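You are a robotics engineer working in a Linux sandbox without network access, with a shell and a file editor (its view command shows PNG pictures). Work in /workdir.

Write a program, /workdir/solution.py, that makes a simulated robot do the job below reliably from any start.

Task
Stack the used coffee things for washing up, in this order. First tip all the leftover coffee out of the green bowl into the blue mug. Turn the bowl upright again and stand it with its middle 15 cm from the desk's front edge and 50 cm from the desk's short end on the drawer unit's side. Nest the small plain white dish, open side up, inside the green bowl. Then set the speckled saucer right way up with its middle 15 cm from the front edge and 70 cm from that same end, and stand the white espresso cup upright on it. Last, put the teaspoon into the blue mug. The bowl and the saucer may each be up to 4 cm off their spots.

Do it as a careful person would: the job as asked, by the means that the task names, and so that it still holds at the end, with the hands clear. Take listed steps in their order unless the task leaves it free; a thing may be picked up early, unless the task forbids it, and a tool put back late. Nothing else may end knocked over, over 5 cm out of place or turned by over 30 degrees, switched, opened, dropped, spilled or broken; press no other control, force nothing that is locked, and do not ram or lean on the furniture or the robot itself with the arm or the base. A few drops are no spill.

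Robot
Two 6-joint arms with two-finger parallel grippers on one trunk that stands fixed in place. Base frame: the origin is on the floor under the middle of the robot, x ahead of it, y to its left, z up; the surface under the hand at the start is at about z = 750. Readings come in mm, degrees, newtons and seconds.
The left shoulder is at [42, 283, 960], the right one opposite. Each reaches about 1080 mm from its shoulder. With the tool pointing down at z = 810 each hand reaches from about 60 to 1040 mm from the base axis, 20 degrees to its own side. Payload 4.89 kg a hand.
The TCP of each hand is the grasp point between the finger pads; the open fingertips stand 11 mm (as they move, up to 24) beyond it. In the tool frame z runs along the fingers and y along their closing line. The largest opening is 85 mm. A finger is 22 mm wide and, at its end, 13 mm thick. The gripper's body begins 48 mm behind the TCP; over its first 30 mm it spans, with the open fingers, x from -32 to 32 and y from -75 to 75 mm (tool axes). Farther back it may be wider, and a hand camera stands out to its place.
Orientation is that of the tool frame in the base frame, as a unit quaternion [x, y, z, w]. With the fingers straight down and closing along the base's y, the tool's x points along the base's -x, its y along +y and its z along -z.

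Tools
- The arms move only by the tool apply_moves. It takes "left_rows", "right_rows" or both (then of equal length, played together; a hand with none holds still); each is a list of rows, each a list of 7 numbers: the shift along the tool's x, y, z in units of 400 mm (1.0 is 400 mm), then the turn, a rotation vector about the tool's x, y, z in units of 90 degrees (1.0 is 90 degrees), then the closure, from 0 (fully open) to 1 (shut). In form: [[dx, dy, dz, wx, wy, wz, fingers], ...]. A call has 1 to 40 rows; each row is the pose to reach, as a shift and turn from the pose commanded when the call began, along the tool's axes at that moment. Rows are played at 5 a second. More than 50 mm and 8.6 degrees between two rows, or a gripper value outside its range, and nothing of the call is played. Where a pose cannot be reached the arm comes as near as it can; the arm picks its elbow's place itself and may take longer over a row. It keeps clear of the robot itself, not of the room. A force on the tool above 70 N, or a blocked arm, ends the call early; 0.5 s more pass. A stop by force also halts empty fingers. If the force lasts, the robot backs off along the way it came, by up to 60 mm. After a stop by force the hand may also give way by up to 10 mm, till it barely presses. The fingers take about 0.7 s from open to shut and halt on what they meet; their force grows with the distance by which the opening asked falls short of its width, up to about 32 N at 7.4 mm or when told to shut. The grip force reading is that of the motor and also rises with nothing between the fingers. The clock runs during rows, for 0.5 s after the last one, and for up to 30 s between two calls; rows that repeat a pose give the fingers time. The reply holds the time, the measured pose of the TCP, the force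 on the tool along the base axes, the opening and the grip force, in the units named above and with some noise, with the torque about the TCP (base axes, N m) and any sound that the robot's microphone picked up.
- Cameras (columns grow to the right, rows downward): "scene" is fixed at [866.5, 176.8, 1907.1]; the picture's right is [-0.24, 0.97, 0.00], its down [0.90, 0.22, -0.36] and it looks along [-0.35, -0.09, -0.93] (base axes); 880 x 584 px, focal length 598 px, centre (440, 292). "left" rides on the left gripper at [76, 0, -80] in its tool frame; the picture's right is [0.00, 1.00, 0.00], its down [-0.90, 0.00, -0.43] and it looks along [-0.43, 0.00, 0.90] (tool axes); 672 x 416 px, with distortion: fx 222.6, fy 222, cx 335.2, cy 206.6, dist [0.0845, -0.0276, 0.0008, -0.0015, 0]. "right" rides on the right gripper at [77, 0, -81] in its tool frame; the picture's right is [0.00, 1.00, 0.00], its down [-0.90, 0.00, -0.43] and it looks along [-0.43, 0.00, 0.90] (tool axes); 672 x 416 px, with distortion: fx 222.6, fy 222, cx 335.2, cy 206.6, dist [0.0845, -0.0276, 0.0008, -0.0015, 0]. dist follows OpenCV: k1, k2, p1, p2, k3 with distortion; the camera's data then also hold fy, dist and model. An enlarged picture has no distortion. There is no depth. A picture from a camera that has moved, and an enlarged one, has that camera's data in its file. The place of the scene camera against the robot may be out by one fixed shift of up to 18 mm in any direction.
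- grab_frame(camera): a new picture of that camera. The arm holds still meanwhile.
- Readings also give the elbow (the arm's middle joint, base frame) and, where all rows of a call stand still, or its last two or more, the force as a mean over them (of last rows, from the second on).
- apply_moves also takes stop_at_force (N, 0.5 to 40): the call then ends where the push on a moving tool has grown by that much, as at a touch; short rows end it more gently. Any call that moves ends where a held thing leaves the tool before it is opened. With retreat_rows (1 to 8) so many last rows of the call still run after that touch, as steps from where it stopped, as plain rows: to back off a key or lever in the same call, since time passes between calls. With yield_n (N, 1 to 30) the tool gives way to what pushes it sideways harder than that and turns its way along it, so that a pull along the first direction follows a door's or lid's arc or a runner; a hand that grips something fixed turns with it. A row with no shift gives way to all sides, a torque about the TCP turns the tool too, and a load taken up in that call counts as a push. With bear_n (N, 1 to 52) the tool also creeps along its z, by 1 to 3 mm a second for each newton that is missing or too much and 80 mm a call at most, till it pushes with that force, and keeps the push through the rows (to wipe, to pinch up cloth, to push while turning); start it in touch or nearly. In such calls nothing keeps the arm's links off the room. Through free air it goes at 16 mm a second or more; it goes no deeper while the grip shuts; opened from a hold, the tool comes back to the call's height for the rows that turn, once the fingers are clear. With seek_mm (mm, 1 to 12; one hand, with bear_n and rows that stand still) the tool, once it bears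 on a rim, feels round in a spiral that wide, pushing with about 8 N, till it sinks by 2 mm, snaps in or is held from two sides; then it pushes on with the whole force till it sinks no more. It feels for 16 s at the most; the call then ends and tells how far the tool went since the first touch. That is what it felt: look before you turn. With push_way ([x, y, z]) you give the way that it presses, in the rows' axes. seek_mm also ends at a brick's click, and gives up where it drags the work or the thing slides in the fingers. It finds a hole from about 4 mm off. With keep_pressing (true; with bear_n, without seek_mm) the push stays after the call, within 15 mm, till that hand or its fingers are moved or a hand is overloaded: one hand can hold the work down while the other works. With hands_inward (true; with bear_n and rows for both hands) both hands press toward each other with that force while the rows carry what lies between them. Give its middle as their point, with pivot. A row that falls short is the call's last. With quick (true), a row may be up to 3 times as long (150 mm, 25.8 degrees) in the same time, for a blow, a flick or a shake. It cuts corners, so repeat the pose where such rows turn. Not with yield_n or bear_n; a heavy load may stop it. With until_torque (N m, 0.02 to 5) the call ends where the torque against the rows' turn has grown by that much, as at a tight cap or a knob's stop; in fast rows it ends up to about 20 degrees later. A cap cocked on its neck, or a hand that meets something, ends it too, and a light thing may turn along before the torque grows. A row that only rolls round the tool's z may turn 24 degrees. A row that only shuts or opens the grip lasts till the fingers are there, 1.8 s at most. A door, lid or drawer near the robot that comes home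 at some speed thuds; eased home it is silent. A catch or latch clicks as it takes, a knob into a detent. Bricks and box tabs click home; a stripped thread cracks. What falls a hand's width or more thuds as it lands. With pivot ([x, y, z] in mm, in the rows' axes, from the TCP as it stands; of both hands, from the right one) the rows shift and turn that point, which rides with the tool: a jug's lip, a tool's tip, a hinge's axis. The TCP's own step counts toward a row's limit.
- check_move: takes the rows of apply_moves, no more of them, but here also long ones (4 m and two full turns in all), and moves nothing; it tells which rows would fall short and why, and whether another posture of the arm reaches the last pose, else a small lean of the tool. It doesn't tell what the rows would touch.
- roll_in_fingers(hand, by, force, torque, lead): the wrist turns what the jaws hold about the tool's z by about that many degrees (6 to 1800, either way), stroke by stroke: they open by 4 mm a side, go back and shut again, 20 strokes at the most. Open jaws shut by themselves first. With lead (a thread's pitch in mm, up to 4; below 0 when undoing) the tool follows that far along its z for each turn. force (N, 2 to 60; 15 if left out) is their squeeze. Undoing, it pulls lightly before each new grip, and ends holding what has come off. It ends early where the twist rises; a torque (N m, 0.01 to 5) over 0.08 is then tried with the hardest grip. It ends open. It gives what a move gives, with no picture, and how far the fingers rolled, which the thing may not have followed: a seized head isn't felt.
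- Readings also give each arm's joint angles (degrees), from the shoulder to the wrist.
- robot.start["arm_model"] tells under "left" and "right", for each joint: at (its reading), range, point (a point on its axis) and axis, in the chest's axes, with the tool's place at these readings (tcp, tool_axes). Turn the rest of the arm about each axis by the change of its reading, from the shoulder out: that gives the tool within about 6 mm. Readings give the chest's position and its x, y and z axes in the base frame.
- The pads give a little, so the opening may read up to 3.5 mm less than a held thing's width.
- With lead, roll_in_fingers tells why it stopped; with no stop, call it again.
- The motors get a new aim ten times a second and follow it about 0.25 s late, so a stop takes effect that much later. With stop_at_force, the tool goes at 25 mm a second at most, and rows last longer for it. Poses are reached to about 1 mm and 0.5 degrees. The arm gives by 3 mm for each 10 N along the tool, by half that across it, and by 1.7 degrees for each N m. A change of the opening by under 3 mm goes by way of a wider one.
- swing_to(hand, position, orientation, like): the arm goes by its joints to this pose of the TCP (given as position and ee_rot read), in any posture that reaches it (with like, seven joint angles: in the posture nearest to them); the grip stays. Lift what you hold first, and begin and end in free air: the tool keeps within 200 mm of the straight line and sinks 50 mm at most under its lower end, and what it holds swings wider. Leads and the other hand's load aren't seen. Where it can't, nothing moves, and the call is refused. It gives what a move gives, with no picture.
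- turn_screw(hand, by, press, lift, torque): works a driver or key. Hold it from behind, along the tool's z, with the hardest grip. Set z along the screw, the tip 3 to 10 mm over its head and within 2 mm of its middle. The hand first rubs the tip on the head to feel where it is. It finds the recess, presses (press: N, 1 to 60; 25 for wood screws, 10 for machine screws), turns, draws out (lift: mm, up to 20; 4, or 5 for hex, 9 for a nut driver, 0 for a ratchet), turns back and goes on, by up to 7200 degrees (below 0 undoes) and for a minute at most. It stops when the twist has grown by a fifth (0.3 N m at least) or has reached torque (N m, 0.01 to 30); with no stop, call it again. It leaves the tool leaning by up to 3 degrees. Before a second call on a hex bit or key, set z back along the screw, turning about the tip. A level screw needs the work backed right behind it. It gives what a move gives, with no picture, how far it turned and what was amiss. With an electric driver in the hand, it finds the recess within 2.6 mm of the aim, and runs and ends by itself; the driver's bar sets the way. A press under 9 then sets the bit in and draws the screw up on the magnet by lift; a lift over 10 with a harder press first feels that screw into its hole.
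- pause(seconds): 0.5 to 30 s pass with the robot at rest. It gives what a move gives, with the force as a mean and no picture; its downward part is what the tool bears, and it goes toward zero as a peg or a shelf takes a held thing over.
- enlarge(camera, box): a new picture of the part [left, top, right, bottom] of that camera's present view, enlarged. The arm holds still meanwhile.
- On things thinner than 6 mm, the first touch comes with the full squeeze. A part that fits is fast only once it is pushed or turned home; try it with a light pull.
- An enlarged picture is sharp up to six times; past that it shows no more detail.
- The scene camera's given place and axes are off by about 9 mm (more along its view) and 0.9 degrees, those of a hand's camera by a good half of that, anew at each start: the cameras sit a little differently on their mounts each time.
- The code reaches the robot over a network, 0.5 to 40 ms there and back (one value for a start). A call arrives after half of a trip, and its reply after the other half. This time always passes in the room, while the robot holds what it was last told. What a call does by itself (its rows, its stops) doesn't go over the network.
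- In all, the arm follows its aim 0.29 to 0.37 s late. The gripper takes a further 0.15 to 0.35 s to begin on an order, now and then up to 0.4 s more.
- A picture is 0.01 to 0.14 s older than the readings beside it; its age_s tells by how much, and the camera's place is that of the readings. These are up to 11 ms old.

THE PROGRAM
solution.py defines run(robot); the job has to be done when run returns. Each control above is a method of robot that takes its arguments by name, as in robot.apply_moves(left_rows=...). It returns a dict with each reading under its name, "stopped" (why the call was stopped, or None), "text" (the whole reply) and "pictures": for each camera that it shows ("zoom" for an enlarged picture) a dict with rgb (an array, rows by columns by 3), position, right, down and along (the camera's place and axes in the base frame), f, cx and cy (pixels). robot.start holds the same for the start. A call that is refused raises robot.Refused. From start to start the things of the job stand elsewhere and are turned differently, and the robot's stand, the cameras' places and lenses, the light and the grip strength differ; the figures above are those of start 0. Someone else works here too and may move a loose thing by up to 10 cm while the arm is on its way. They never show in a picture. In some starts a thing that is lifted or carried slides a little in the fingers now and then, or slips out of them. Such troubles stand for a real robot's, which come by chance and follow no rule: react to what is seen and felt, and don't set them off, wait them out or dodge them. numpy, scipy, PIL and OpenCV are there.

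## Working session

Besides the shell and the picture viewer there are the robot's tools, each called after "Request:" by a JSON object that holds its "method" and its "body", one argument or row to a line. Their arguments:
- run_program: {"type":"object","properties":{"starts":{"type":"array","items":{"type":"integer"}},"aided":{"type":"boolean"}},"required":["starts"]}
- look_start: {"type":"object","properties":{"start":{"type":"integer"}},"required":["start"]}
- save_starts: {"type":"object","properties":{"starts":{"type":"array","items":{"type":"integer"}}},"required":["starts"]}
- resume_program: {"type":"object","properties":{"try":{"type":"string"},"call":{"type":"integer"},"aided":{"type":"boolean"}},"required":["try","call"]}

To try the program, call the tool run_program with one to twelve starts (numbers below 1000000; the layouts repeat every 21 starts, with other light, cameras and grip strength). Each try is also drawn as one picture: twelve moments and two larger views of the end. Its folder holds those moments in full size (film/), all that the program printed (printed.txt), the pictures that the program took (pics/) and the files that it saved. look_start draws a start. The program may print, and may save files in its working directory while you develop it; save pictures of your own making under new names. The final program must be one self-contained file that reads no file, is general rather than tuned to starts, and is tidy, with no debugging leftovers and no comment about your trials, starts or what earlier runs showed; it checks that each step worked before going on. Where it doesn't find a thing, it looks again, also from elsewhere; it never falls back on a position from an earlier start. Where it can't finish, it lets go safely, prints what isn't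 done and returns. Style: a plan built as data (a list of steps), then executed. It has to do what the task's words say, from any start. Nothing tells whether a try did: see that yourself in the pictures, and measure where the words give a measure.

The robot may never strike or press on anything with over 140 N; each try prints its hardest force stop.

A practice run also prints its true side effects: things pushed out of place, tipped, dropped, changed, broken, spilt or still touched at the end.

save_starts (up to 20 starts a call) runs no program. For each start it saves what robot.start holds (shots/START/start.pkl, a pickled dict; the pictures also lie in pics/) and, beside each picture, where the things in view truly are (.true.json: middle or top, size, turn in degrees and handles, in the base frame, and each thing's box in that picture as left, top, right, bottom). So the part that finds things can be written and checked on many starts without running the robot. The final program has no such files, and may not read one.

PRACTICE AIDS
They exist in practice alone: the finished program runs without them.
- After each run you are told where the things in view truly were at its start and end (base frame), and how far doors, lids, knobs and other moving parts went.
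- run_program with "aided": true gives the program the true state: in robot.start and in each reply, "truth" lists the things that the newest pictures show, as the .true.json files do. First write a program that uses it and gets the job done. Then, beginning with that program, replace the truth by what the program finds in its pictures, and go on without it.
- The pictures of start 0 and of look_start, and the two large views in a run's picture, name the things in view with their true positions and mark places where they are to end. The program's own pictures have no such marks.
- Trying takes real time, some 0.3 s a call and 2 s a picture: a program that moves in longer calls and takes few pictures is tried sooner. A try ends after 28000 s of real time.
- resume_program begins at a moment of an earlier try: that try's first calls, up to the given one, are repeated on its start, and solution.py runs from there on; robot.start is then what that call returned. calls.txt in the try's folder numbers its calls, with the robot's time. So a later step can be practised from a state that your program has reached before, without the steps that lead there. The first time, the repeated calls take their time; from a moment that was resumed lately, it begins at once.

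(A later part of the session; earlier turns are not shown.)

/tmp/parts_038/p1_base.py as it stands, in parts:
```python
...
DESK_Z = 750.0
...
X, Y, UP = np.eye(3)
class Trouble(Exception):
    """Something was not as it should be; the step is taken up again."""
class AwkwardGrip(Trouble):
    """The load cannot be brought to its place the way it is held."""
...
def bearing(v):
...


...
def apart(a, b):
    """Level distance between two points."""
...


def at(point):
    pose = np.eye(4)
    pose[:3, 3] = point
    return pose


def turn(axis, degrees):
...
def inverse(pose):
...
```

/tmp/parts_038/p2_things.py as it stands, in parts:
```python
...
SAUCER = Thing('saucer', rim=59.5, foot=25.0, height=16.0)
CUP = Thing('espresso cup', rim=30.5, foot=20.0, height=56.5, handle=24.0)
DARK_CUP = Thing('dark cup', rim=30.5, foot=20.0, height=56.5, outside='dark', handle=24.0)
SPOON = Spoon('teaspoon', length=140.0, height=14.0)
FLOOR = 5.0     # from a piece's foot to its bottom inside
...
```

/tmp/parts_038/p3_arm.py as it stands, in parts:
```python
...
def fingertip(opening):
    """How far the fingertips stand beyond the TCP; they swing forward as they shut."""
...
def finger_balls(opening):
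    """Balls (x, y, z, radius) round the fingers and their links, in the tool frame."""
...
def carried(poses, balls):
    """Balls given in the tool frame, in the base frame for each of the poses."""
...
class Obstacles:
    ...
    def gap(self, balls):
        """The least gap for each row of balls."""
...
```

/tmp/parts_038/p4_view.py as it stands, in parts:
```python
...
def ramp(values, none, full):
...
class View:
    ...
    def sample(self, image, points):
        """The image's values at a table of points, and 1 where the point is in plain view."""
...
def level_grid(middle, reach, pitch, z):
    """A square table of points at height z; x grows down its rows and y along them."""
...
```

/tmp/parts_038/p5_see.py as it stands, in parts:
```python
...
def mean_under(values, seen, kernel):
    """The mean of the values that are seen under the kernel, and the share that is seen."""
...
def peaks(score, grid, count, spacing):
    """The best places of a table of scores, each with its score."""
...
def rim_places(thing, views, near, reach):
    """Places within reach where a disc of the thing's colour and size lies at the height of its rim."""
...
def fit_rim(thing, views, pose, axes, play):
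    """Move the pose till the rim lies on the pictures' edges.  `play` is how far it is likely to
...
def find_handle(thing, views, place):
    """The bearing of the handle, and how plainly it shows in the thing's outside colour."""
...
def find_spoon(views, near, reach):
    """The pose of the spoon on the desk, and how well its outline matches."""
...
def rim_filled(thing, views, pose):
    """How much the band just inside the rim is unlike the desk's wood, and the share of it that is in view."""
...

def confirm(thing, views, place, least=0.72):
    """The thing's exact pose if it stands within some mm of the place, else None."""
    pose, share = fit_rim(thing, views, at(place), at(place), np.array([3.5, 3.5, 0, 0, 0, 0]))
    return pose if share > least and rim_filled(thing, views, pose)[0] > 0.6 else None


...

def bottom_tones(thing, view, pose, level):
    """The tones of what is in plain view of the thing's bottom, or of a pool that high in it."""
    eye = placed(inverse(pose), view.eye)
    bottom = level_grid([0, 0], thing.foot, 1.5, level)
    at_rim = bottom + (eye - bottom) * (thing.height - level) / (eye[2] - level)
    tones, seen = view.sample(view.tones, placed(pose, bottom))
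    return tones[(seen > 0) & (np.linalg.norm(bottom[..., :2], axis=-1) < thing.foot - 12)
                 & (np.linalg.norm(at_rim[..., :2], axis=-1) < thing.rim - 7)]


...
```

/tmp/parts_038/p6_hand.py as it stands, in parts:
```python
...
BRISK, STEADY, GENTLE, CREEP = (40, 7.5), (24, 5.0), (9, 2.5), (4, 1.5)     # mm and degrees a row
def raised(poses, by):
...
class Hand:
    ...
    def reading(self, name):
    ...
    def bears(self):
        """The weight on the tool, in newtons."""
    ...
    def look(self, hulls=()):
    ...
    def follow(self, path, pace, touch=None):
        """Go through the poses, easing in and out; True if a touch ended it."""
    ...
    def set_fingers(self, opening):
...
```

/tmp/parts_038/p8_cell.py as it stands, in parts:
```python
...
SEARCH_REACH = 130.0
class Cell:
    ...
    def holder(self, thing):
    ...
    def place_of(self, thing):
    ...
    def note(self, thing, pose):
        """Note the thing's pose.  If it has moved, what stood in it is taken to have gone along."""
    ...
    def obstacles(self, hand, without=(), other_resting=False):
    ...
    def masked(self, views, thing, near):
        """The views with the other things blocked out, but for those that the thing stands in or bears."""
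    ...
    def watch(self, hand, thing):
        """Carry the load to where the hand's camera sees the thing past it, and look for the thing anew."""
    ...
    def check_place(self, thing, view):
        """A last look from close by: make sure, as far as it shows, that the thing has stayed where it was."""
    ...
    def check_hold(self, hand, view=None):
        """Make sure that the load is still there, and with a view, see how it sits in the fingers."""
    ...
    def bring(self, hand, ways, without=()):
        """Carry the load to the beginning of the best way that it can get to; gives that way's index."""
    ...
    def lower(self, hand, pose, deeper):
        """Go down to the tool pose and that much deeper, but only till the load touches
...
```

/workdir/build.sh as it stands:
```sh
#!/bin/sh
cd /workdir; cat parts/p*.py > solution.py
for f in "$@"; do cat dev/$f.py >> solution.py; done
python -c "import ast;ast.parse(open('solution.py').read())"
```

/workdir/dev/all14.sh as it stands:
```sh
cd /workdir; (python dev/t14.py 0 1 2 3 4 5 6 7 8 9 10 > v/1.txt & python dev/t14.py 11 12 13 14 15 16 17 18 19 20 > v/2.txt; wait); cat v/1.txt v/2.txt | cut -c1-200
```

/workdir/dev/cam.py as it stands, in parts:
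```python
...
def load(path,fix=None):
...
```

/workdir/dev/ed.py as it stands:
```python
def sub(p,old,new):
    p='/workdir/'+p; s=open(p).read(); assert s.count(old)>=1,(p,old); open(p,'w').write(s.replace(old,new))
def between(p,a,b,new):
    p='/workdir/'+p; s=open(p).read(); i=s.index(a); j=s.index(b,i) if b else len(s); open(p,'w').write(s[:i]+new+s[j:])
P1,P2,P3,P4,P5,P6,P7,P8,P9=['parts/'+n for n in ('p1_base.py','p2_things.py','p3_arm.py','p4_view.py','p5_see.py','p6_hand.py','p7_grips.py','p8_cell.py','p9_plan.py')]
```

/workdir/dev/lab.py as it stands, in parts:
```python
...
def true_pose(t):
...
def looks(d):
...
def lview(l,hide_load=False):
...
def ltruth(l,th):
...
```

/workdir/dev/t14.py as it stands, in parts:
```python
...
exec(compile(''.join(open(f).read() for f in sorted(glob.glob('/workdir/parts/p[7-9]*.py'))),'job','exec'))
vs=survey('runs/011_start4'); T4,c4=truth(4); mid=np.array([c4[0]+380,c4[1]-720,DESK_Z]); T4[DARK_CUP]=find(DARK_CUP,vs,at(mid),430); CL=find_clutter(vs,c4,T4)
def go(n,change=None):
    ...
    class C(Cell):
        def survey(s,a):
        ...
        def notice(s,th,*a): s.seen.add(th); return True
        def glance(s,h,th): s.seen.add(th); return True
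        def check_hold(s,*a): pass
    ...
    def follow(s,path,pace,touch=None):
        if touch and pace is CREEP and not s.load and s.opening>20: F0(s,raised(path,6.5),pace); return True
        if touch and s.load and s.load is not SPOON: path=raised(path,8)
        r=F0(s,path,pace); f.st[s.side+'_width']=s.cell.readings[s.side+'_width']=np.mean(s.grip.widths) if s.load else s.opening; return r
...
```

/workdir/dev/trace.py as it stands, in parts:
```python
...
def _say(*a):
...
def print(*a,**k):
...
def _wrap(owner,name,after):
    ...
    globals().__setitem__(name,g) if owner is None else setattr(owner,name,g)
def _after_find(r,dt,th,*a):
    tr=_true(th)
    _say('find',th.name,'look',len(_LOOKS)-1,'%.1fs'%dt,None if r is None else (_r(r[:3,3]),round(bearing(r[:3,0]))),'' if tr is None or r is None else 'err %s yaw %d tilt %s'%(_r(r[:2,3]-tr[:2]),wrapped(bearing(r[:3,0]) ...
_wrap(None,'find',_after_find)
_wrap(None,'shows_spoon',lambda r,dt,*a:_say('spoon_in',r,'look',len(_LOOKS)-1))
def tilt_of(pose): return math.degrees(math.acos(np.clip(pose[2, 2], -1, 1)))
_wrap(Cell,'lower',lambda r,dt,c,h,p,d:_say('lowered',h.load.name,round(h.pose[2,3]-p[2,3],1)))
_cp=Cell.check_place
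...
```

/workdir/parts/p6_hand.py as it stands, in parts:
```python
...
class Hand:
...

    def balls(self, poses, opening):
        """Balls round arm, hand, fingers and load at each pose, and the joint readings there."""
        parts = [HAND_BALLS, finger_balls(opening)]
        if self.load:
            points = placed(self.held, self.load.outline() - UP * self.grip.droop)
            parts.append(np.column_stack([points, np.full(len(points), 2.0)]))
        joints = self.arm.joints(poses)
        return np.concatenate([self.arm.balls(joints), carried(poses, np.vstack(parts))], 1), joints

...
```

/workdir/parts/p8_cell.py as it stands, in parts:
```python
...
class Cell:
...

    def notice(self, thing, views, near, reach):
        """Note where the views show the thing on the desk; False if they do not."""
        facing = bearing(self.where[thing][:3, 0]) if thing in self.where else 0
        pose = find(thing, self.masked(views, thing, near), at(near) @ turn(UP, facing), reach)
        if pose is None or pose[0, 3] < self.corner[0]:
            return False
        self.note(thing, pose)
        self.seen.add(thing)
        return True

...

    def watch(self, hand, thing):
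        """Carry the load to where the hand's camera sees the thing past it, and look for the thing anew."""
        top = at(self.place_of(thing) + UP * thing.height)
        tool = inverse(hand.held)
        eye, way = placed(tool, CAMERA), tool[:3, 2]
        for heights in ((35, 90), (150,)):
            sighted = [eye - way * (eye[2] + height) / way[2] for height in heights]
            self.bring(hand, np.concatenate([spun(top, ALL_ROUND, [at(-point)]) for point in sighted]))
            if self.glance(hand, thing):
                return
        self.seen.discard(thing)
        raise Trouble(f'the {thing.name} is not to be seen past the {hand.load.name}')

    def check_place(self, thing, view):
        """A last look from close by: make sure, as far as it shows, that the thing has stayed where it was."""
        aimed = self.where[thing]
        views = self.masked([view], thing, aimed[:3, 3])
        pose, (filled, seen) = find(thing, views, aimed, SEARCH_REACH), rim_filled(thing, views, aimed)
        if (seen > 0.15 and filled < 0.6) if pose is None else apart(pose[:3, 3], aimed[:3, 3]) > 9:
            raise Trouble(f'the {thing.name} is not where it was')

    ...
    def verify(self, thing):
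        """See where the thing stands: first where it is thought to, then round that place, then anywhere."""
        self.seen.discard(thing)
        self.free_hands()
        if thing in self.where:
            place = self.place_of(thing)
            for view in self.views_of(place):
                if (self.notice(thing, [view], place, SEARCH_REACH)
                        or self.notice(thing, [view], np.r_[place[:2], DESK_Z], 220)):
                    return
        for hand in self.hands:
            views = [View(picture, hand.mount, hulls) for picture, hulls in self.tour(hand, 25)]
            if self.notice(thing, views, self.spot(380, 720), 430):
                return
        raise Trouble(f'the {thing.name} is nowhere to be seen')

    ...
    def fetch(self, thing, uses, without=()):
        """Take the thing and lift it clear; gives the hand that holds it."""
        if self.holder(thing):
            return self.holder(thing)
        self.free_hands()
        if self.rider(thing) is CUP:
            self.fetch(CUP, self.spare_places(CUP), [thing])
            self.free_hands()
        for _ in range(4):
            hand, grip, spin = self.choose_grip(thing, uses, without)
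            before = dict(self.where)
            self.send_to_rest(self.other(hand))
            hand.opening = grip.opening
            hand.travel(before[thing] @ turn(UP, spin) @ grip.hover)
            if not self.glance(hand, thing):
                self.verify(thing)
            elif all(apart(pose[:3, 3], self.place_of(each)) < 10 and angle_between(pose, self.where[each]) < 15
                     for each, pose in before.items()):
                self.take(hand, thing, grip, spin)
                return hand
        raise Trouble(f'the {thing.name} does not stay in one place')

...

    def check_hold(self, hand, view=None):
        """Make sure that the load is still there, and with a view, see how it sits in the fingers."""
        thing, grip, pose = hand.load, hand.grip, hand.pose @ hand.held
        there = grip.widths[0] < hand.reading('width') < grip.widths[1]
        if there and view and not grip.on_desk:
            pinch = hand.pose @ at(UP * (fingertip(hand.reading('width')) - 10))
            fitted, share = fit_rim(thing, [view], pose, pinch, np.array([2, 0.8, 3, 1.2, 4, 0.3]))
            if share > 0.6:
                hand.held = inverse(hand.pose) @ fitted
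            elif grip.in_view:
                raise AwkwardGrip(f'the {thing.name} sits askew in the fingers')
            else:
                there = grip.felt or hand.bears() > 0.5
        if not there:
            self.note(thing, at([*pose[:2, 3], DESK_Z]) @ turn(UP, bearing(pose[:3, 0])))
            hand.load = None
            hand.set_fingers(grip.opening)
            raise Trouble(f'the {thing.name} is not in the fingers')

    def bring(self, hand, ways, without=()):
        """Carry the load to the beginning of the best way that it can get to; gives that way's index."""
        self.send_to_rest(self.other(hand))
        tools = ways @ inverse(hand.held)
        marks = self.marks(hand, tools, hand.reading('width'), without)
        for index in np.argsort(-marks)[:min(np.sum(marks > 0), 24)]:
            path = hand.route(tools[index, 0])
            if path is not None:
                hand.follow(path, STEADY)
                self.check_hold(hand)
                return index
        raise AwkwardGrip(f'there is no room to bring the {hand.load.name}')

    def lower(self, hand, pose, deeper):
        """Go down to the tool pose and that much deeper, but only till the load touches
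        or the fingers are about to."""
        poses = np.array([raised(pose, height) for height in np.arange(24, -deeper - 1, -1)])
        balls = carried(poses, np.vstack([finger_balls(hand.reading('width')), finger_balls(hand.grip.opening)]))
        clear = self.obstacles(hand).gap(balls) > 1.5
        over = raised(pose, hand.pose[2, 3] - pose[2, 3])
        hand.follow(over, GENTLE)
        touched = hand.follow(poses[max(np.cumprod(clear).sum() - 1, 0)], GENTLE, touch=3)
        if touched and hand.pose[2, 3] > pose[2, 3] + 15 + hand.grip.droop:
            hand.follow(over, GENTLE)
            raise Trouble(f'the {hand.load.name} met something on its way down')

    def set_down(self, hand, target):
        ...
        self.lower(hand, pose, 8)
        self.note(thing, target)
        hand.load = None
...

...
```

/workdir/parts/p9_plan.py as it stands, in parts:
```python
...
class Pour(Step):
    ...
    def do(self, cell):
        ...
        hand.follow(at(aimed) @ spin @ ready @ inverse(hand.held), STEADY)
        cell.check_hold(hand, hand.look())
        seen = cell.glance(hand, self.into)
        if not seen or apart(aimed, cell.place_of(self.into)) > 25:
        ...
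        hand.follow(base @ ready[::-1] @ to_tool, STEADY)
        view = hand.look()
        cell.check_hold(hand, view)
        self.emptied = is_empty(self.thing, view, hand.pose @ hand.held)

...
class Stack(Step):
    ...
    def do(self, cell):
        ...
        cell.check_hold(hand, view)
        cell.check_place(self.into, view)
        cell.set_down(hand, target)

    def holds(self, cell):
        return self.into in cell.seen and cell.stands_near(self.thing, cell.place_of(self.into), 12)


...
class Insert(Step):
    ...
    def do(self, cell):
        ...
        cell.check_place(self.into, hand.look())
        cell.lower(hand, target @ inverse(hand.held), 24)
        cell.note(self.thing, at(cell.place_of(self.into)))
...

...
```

```bash
cd /workdir; cat > /tmp/e1.py <<'E'
exec(open('/workdir/dev/ed.py').read())
between(P5,'def confirm(','def bottom_tones(','''def find_lip(thing, views, near, reach):
    """The place of a white thing on a white one, whose rim then shows only as a thin light ring; or None."""
    grid = level_grid(near, reach + thing.rim + 8, 1.0, near[2] + thing.height)
    radius = np.linalg.norm(level_grid([0, 0], thing.rim + 4, 1.0, 0), axis=-1)
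    within = np.linalg.norm(grid[..., :2] - near[:2], axis=-1) <= reach
    scores = []
    for view in views:
        light, seen = view.sample(view.light, grid)
        light[view.sample(view.plain, grid)[0] < 0.3] = np.median(light)
        ridges = ramp(cv2.GaussianBlur(light, (0, 0), 1) - cv2.GaussianBlur(light, (0, 0), 3), 0, 0.12)
        (on_lip, share), (inside, _) = (
            mean_under(ridges, seen, np.abs(radius - thing.rim + inward) < 1.3) for inward in (1.5, 6))
        scores.append((on_lip - inside) * (within & (share > 0.5)))
    place, score = next(peaks(np.max(scores, 0), grid, 1, 0))
    return place - UP * thing.height if score > 0.45 else None


def confirm(thing, views, place):
    """The thing's exact pose if it stands within some mm of the place, else None."""
    pose, share = fit_rim(thing, views, at(place), at(place), np.array([3.5, 3.5, 0, 0, 0, 0]))
    return pose if share > 0.72 and rim_filled(thing, views, pose)[0] > 0.6 else None


def find(thing, views, near, reach, facing=0.0):
    """The pose of the thing if the views show it within reach of the place, else None.  The two cups
    are told apart by their handles; a handle that does not show is taken to have kept its bearing."""
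    if thing is SPOON:
        pose, score = find_spoon(views, near, reach)
        return pose if score > (0.48 if len(views) > 1 else 0.62) else None
    pose = confirm(thing, views, near)
    if pose is None:
        poses = (confirm(thing, views, place) for place, score in rim_places(thing, views, near, reach) if score > 0.25)
        pose = next((pose for pose in poses if pose is not None and (
            thing not in (CUP, DARK_CUP) or (find_handle(CUP, views, pose[:3, 3])[1] > 0.47) == (thing is CUP))), None)
    if pose is None:
        return None
    angle, plainly = find_handle(thing, views, pose[:3, 3]) if thing.handle else (0, 0)
    return pose @ turn(UP, angle if plainly > (0.25 if thing is DARK_CUP else 0.47) else facing)


''')
between(P8,'    def notice(','    def watch(','''    def locate(self, thing, views, near, reach):
        """The thing's pose if the views show it within reach of the place, else None."""
        facing = bearing(self.where[thing][:3, 0]) if thing in self.where else 0.0
        if thing is CUP and SAUCER in self.where and apart(near, self.place_of(SAUCER)) < reach:
            seat = self.place_of(SAUCER) + UP * FLOOR
            place = find_lip(thing, self.masked(views, thing, seat), seat, 35)
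            if place is not None:
                return at(place) @ turn(UP, facing)
            near = on_desk(near)
        return find(thing, self.masked(views, thing, near), near, reach, facing)

    def notice(self, thing, views, near, reach):
        """Note where the views show the thing on the desk; False if they do not."""
        pose = self.locate(thing, views, near, reach)
        if pose is None or pose[0, 3] < self.corner[0]:
            return False
        self.note(thing, pose)
        self.seen.add(thing)
        return True

    def glance(self, thing, view):
        """Look for the thing about its last known place, and for any other that has plainly left its own."""
        for other in list(self.where):
            if other not in (thing, SPOON) and not self.holder(other):
                filled, seen = rim_filled(other, self.masked([view], other, self.place_of(other)), self.where[other])
                if seen > 0.6 and filled < 0.55:
                    self.notice(other, [view], self.place_of(other), SEARCH_REACH)
        return self.notice(thing, [view], self.place_of(thing), SEARCH_REACH)

''')
sub(P8,'if self.glance(hand, thing):','if self.glance(thing, hand.look()):')
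sub(P8,'if not self.glance(hand, thing):','if not self.glance(thing, hand.look()):')
between(P8,'        aimed = self.where[thing]\n        views = self.masked([view]',"            raise Trouble(f'the {thing.name} is not where it was')",'''        aimed = self.place_of(thing)
        pose = self.locate(thing, [view], aimed, SEARCH_REACH)
        filled, seen = rim_filled(thing, self.masked([view], thing, aimed), self.where[thing])
        if (seen > 0.15 and filled < 0.6) if pose is None else apart(pose[:3, 3], aimed) > 9:
''')
sub(P8,'''                if (self.notice(thing, [view], place, SEARCH_REACH)
                        or self.notice(thing, [view], np.r_[place[:2], DESK_Z], 220)):
''','''                if self.glance(thing, view) or self.notice(thing, [view], on_desk(place), 220):
''')
sub(P1,'''def at(point):''','''def on_desk(point):
    return np.array([point[0], point[1], DESK_Z])


def at(point):''')
between(P8,'    def check_hold(','    def bring(','''    def check_hold(self, hand, view=None):
        """Make sure that the load is still there, and with a view, see how it sits in the fingers."""
        thing, grip, pose = hand.load, hand.grip, hand.pose @ hand.held
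        there = grip.widths[0] < hand.reading('width') < grip.widths[1]
        if there and view and grip.in_view:
            fitted, share = hand.fit_load(view, 6, 8)
            if share < 0.93:
                fitted, share = max((fitted, share), hand.fit_load(view, 6, 8, sunk=16), key=lambda fit: fit[1])
            if share < 0.7:
                raise AwkwardGrip(f'the {thing.name} sits askew in the fingers')
            hand.held = inverse(hand.pose) @ fitted
        elif there and view and not grip.felt:
            there = hand.fit_load(view, 3, 4)[1] > 0.6 or hand.bears() > 0.5
        if not there:
            self.note(thing, at(on_desk(pose[:3, 3])) @ turn(UP, bearing(pose[:3, 0])))
            hand.load = None
            hand.set_fingers(grip.opening)
            raise Trouble(f'the {thing.name} is not in the fingers')

''')
sub(P6,'''    def balls(self, poses, opening):''','''    def fit_load(self, view, slide, swing, sunk=0.0):
        """The load's pose as the view shows it, and the share of its rim that shows there.
        It may have slid along the fingers and swung between them by about that much."""
        pinch = self.pose @ at(UP * (fingertip(self.reading('width')) - 10))
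        guess = self.pose @ at(UP * sunk) @ self.held
        return fit_rim(self.load, [view], guess, pinch, np.array([2, 0.8, slide, 1.2, swing, 0.3]))

    def balls(self, poses, opening):''')
between(P8,'    def lower(','        self.note(thing, target)','''    def lower(self, hand, pose, deeper, slack):
        """Go down to the tool pose and that much deeper, but only till the load touches or the fingers
        are about to.  A touch that comes early by more than the slack tells of a load that has slid."""
        poses = np.array([raised(pose, height) for height in np.arange(24, -deeper - 1, -1)])
        balls = carried(poses, np.vstack([finger_balls(hand.reading('width')), finger_balls(hand.grip.opening)]))
        clear = self.obstacles(hand).gap(balls) > 1.5
        over = raised(pose, hand.pose[2, 3] - pose[2, 3])
        touched = hand.follow([over, poses[max(np.cumprod(clear).sum() - 1, 0)]], GENTLE, touch=3)
        early = hand.pose[2, 3] - pose[2, 3]
        if touched and early > slack:
            hand.held = inverse(hand.pose) @ raised(hand.pose @ hand.held, -early)
            hand.follow(raised(over, early), GENTLE)
            raise AwkwardGrip(f'the {hand.load.name} touched too soon on its way down')

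    def set_down(self, hand, target, slack=math.inf):
        """Stand the load upright at the target, and draw the fingers out the way they came in."""
        thing, grip = hand.load, hand.grip
        pose = target @ inverse(hand.held)
        self.lower(hand, pose, 30, slack)
''')
sub(P9,'cell.glance(hand, self.into)','cell.glance(self.into, view)')
sub(P9,'''        cell.check_hold(hand, hand.look())
        seen = cell''','''        view = hand.look()
        cell.check_hold(hand, view)
        seen = cell''')
sub(P9,'''        cell.check_place(self.into, view)
        cell.set_down(hand, target)''','''        cell.check_place(self.into, view)
        cell.set_down(hand, target, slack=6)''')
sub(P9,'cell.place_of(self.into), 12)','cell.place_of(self.into), 14)')
sub(P9,'cell.lower(hand, target @ inverse(hand.held), 24)','cell.lower(hand, target @ inverse(hand.held), 24, slack=15)')
E
python /tmp/e1.py; grep -n "lowered" runs/038_*/trace.txt | awk '{print $1,$4,$5,$6}' | tr '\n' ';' | sed 's/runs.038_start//g; s/.trace.txt:[0-9]*://g'; grep -n -B3 -A3 "lowered white dish" runs/038_start210/trace.txt runs/038_start225/trace.txt | cut -c1-200
```

```text
210 green bowl 2.5;210 white dish 12.2;210 saucer 8.7 ;210 espresso cup -0.3;210 teaspoon -24.1 ;211 green bowl 2.4;211 white dish 12.9;211 saucer 5.1 ;211 espresso cup 1.0;211 teaspoon -11.5 ;213 green bowl 1.5;213 white dish 17.1;213 saucer 8.2 ;213 espresso cup -0.1;213 teaspoon -24.3 ;214 green bowl 2.5;214 white dish 13.0;214 saucer 7.8 ;214 espresso cup 0.0;214 teaspoon 1.1 ;220 green bowl 1.1;220 white dish 11.2;220 saucer 8.0 ;220 espresso cup 0.9;220 teaspoon -23.7 ;221 green bowl 0.1;221 white dish 15.4;221 saucer 6.9 ;221 espresso cup -0.0;221 teaspoon -23.9 ;223 green bowl 2.4;223 white dish 14.2;223 saucer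 8.8 ;223 espresso cup 10.4;225 green bowl 1.4;225 white dish 10.6;225 saucer 7.4 ;225 espresso cup -2.2;225 teaspoon -24.8 ;229 green bowl 4.6;229 white dish 1.2;229 green bowl -0.8;229 white dish 10.8;229 saucer 7.9 ;229 espresso cup -2.1;229 teaspoon -10.8 ;230 green bowl 1.2;230 white dish 14.6;230 saucer 8.7 ;runs/038_start210/trace.txt-72- 141.2 find green bowl look 19 0.0s ([449.2, 152.6, 750.0], -60) err [1.2, -0.4] yaw -176 tilt 0
runs/038_start210/trace.txt-73- 142.3     l apply 1 [448.0, 152.0, 860.0] w 67.2 ff 0.0 F [0.2, -0.5, -1.0] 
runs/038_start210/trace.txt-74- 145.7     l apply 10 [448.0, 152.0, 796.0] w 67.2 ff 0.0 F [-0.5, -0.3, -1.9] 
runs/038_start210/trace.txt:75: 145.7 lowered white dish 12.2
runs/038_start210/trace.txt-76- 147.2     l apply 1 [448.0, 152.0, 797.0] w 45.7 ff 0.1 F [-0.6, 0.4, -0.3] 
runs/038_start210/trace.txt-77- 149.3     l apply 7 [447.0, 152.0, 834.0] w 45.7 ff 0.1 F [0.4, -0.1, 0.3] 
runs/038_start210/trace.txt-78- 151.2     l apply 6 [452.0, 145.0, 913.0] w 45.7 ff 0.0 F [-0.5, -0.4, -0.7] 
--
runs/038_start225/trace.txt-72- 141.1 find green bowl look 19 0.0s ([448.3, 151.3, 750.0], 180) err [-1.7, 0.3] yaw -30 tilt 0
runs/038_start225/trace.txt-73- 142.1     l apply 1 [450.0, 151.0, 860.0] w 67.5 ff 0.1 F [0.0, 0.1, -0.9] 
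runs/038_start225/trace.txt-74- 145.6     l apply 10 [451.0, 150.0, 795.0] w 67.5 ff 0.1 F [-0.4, 0.6, -1.3] 
runs/038_start225/trace.txt:75: 145.6 lowered white dish 10.6
runs/038_start225/trace.txt-76- 147.5     l apply 1 [451.0, 150.0, 796.0] w 45.2 ff 0.0 F [-0.5, -0.4, 0.3] 
runs/038_start225/trace.txt-77- 149.6     l apply 7 [450.0, 151.0, 832.0] w 45.5 ff 0.1 F [0.1, -0.2, -0.2] 
runs/038_start225/trace.txt-78- 151.4     l apply 6 [452.0, 142.0, 912.0] w 45.5 ff 0.1 F [0.3, -0.9, 0.6] 
```

```bash
cd /workdir; cat > /tmp/e2.py <<'E'
exec(open('/workdir/dev/ed.py').read())
sub(P8,'self.lower(hand, pose, 30, slack)','self.lower(hand, pose, 70, slack)')
sub(P9,'cell.set_down(hand, target, slack=6)','cell.set_down(hand, target, slack=self.into.height / 2)')
sub('dev/trace.py',"lambda r,dt,c,h,p,d:_say('lowered'","lambda r,dt,c,h,p,*a,**k:_say('lowered'")
sub('dev/trace.py',"def _after_find(r,dt,th,*a):","def _after_find(r,dt,c,th,*a):")
sub('dev/trace.py',"_wrap(None,'find',_after_find)","_wrap(Cell,'locate',_after_find)")
sub('dev/t14.py',"vs=survey('runs/011_start4')","vs=[lview(l) for l in looks('runs/038_start214')[1:7]]")
sub('dev/t14.py',"find(DARK_CUP,vs,at(mid),430)","find(DARK_CUP,vs,mid,430)")
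sub('dev/t14.py',"def glance(s,h,th)","def glance(s,th,v)")
sub('dev/t14.py',"if touch and s.load and s.load is not SPOON: path=raised(path,8)","if touch and s.load and s.load is not SPOON and len(path)==2: path=np.array(path); path[1,2,3]=max(path[1,2,3],(DESK_Z+5-(path[1]@s.held)[2,3])+path[1,2,3])")
E
python /tmp/e2.py; ./build.sh trace; time sh dev/all14.sh; cat dev/x4.py
```

```text
0 205s 86calls cpu 13 bowl:r0/165 dish:l2/0 saucer:l1/195 cup:r2/0 teaspoon:r0/0
1 201s 85calls cpu 11 bowl:r3/60 dish:l1/150 saucer:r1/210 cup:r3/180 teaspoon:r19/0
2 204s 85calls cpu 10 bowl:r3/120 dish:l3/135 saucer:r1/210 cup:r3/225 teaspoon:r18/0
3 207s 86calls cpu 13 bowl:r3/45 dish:l1/150 saucer:r1/225 cup:r3/180 teaspoon:l0/0
4 210s 86calls cpu 11 bowl:r0/15 dish:l2/345 saucer:l1/195 cup:r3/180 teaspoon:r24/0
5 202s 85calls cpu 12 bowl:r0/15 dish:l1/150 saucer:r1/210 cup:r3/180 teaspoon:r19/0
6 205s 85calls cpu 13 bowl:r3/330 dish:l5/180 saucer:r1/225 cup:r4/0 teaspoon:r0/0
7 212s 86calls cpu 11 bowl:r0/30 dish:l2/0 saucer:l1/195 cup:r3/15 teaspoon:l13/0
8 215s 87calls cpu 12 bowl:r3/330 dish:l2/0 saucer:l1/195 cup:r3/165 teaspoon:l15/0
9 206s 86calls cpu 13 bowl:r0/30 dish:l2/345 saucer:r1/240 cup:r3/135 teaspoon:l13/0
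10 207s 86calls cpu 11 bowl:r0/30 dish:l2/345 saucer:l1/195 cup:r3/165 teaspoon:r1/0
11 204s 85calls cpu 11 bowl:r3/330 dish:l3/135 saucer:r1/210 cup:r1/165 teaspoon:r0/0
12 210s 86calls cpu 12 bowl:r3/60 dish:l2/345 saucer:l1/195 cup:r3/180 teaspoon:l0/0
13 195s 83calls cpu 12 bowl:r0/285 dish:r3/135 saucer:r1/225 cup:r4/0 teaspoon:r18/0
14 210s 86calls cpu 11 bowl:r3/330 dish:l2/345 saucer:r1/225 cup:r3/165 teaspoon:l19/0
15 206s 86calls cpu 12 bowl:r3/330 dish:l2/0 saucer:l1/195 cup:r3/180 teaspoon:l0/0
16 196s 83calls cpu 12 bowl:r3/30 dish:r3/135 saucer:r1/225 cup:r4/0 teaspoon:r19/0
17 200s 85calls cpu 12 bowl:r3/315 dish:l3/15 saucer:r1/225 cup:r1/45 teaspoon:r0/0
18 209s 87calls cpu 13 bowl:r3/45 dish:l6/90 saucer:r1/225 cup:r4/0 teaspoon:r0/0
19 208s 86calls cpu 15 bowl:r0/30 dish:l3/135 saucer:r1/210 cup:r3/180 teaspoon:r18/0
20 200s 85calls cpu 14 bowl:r0/15 dish:l2/345 saucer:r1/225 cup:r3/180 teaspoon:r1/0
_B=Cell.bring; _ONCE={BOWL,SPOON,CUP,SAUCER}
def _bring(s,hand,ways,without=()):
    if hand.load in _ONCE: _ONCE.discard(hand.load); raise AwkwardGrip('forced')
    return _B(s,hand,ways,without)
Cell.bring=_bring
_E=execute
def execute(cell,plan):
    _E(cell,plan); print('SHIFT')
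    plan[1].along-=60; plan[3].depth+=50; plan[3].along-=20; plan[-1].looked=False
    return _E(cell,plan)
real	2m19.913s
user	4m23.837s
sys	0m2.484s
```

```bash
cd /workdir; cat > dev/t42.py <<'E'
# find_lip on every look of some runs: hits, misses, false hits
exec(open('/workdir/dev/lab.py').read())
n=[0,0,0,0]
for d in sys.argv[1:]:
    L=looks(d)
    for i,l in enumerate(L):
        t,s=ltruth(l,CUP),ltruth(l,SAUCER)
        if not s or l['load'] in ('saucer','espresso cup'): continue
        v=lview(l,True); sp=np.r_[s['centre'][:2],755.]
        on=t is not None and apart(true_pose(t)[:3,3],sp)<35
        p=find_lip(CUP,[v],sp,35); seen=rim_filled(SAUCER,[v],at(sp-5*UP))[1]
        if on and p is not None:
            n[0]+=1
            if apart(p,true_pose(t)[:3,3])>3: print(d,i,'err',apart(p,true_pose(t)[:3,3]),np.linalg.norm(v.eye-sp))
        elif on: n[1]+=1; print(d,i,'miss dist %d seen %.2f'%(np.linalg.norm(v.eye-sp),seen)) if seen>.7 else 0
        elif p is not None: n[2]+=1; print(d,i,'FALSE dist %d'%np.linalg.norm(v.eye-sp),l['load'],t and t['centre'],p)
        else: n[3]+=1
print(n)
E
python dev/t42.py runs/038_*
```

```text
runs/038_start225 36 miss dist 391 seen 1.00
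[89, 39, 0, 287]
```

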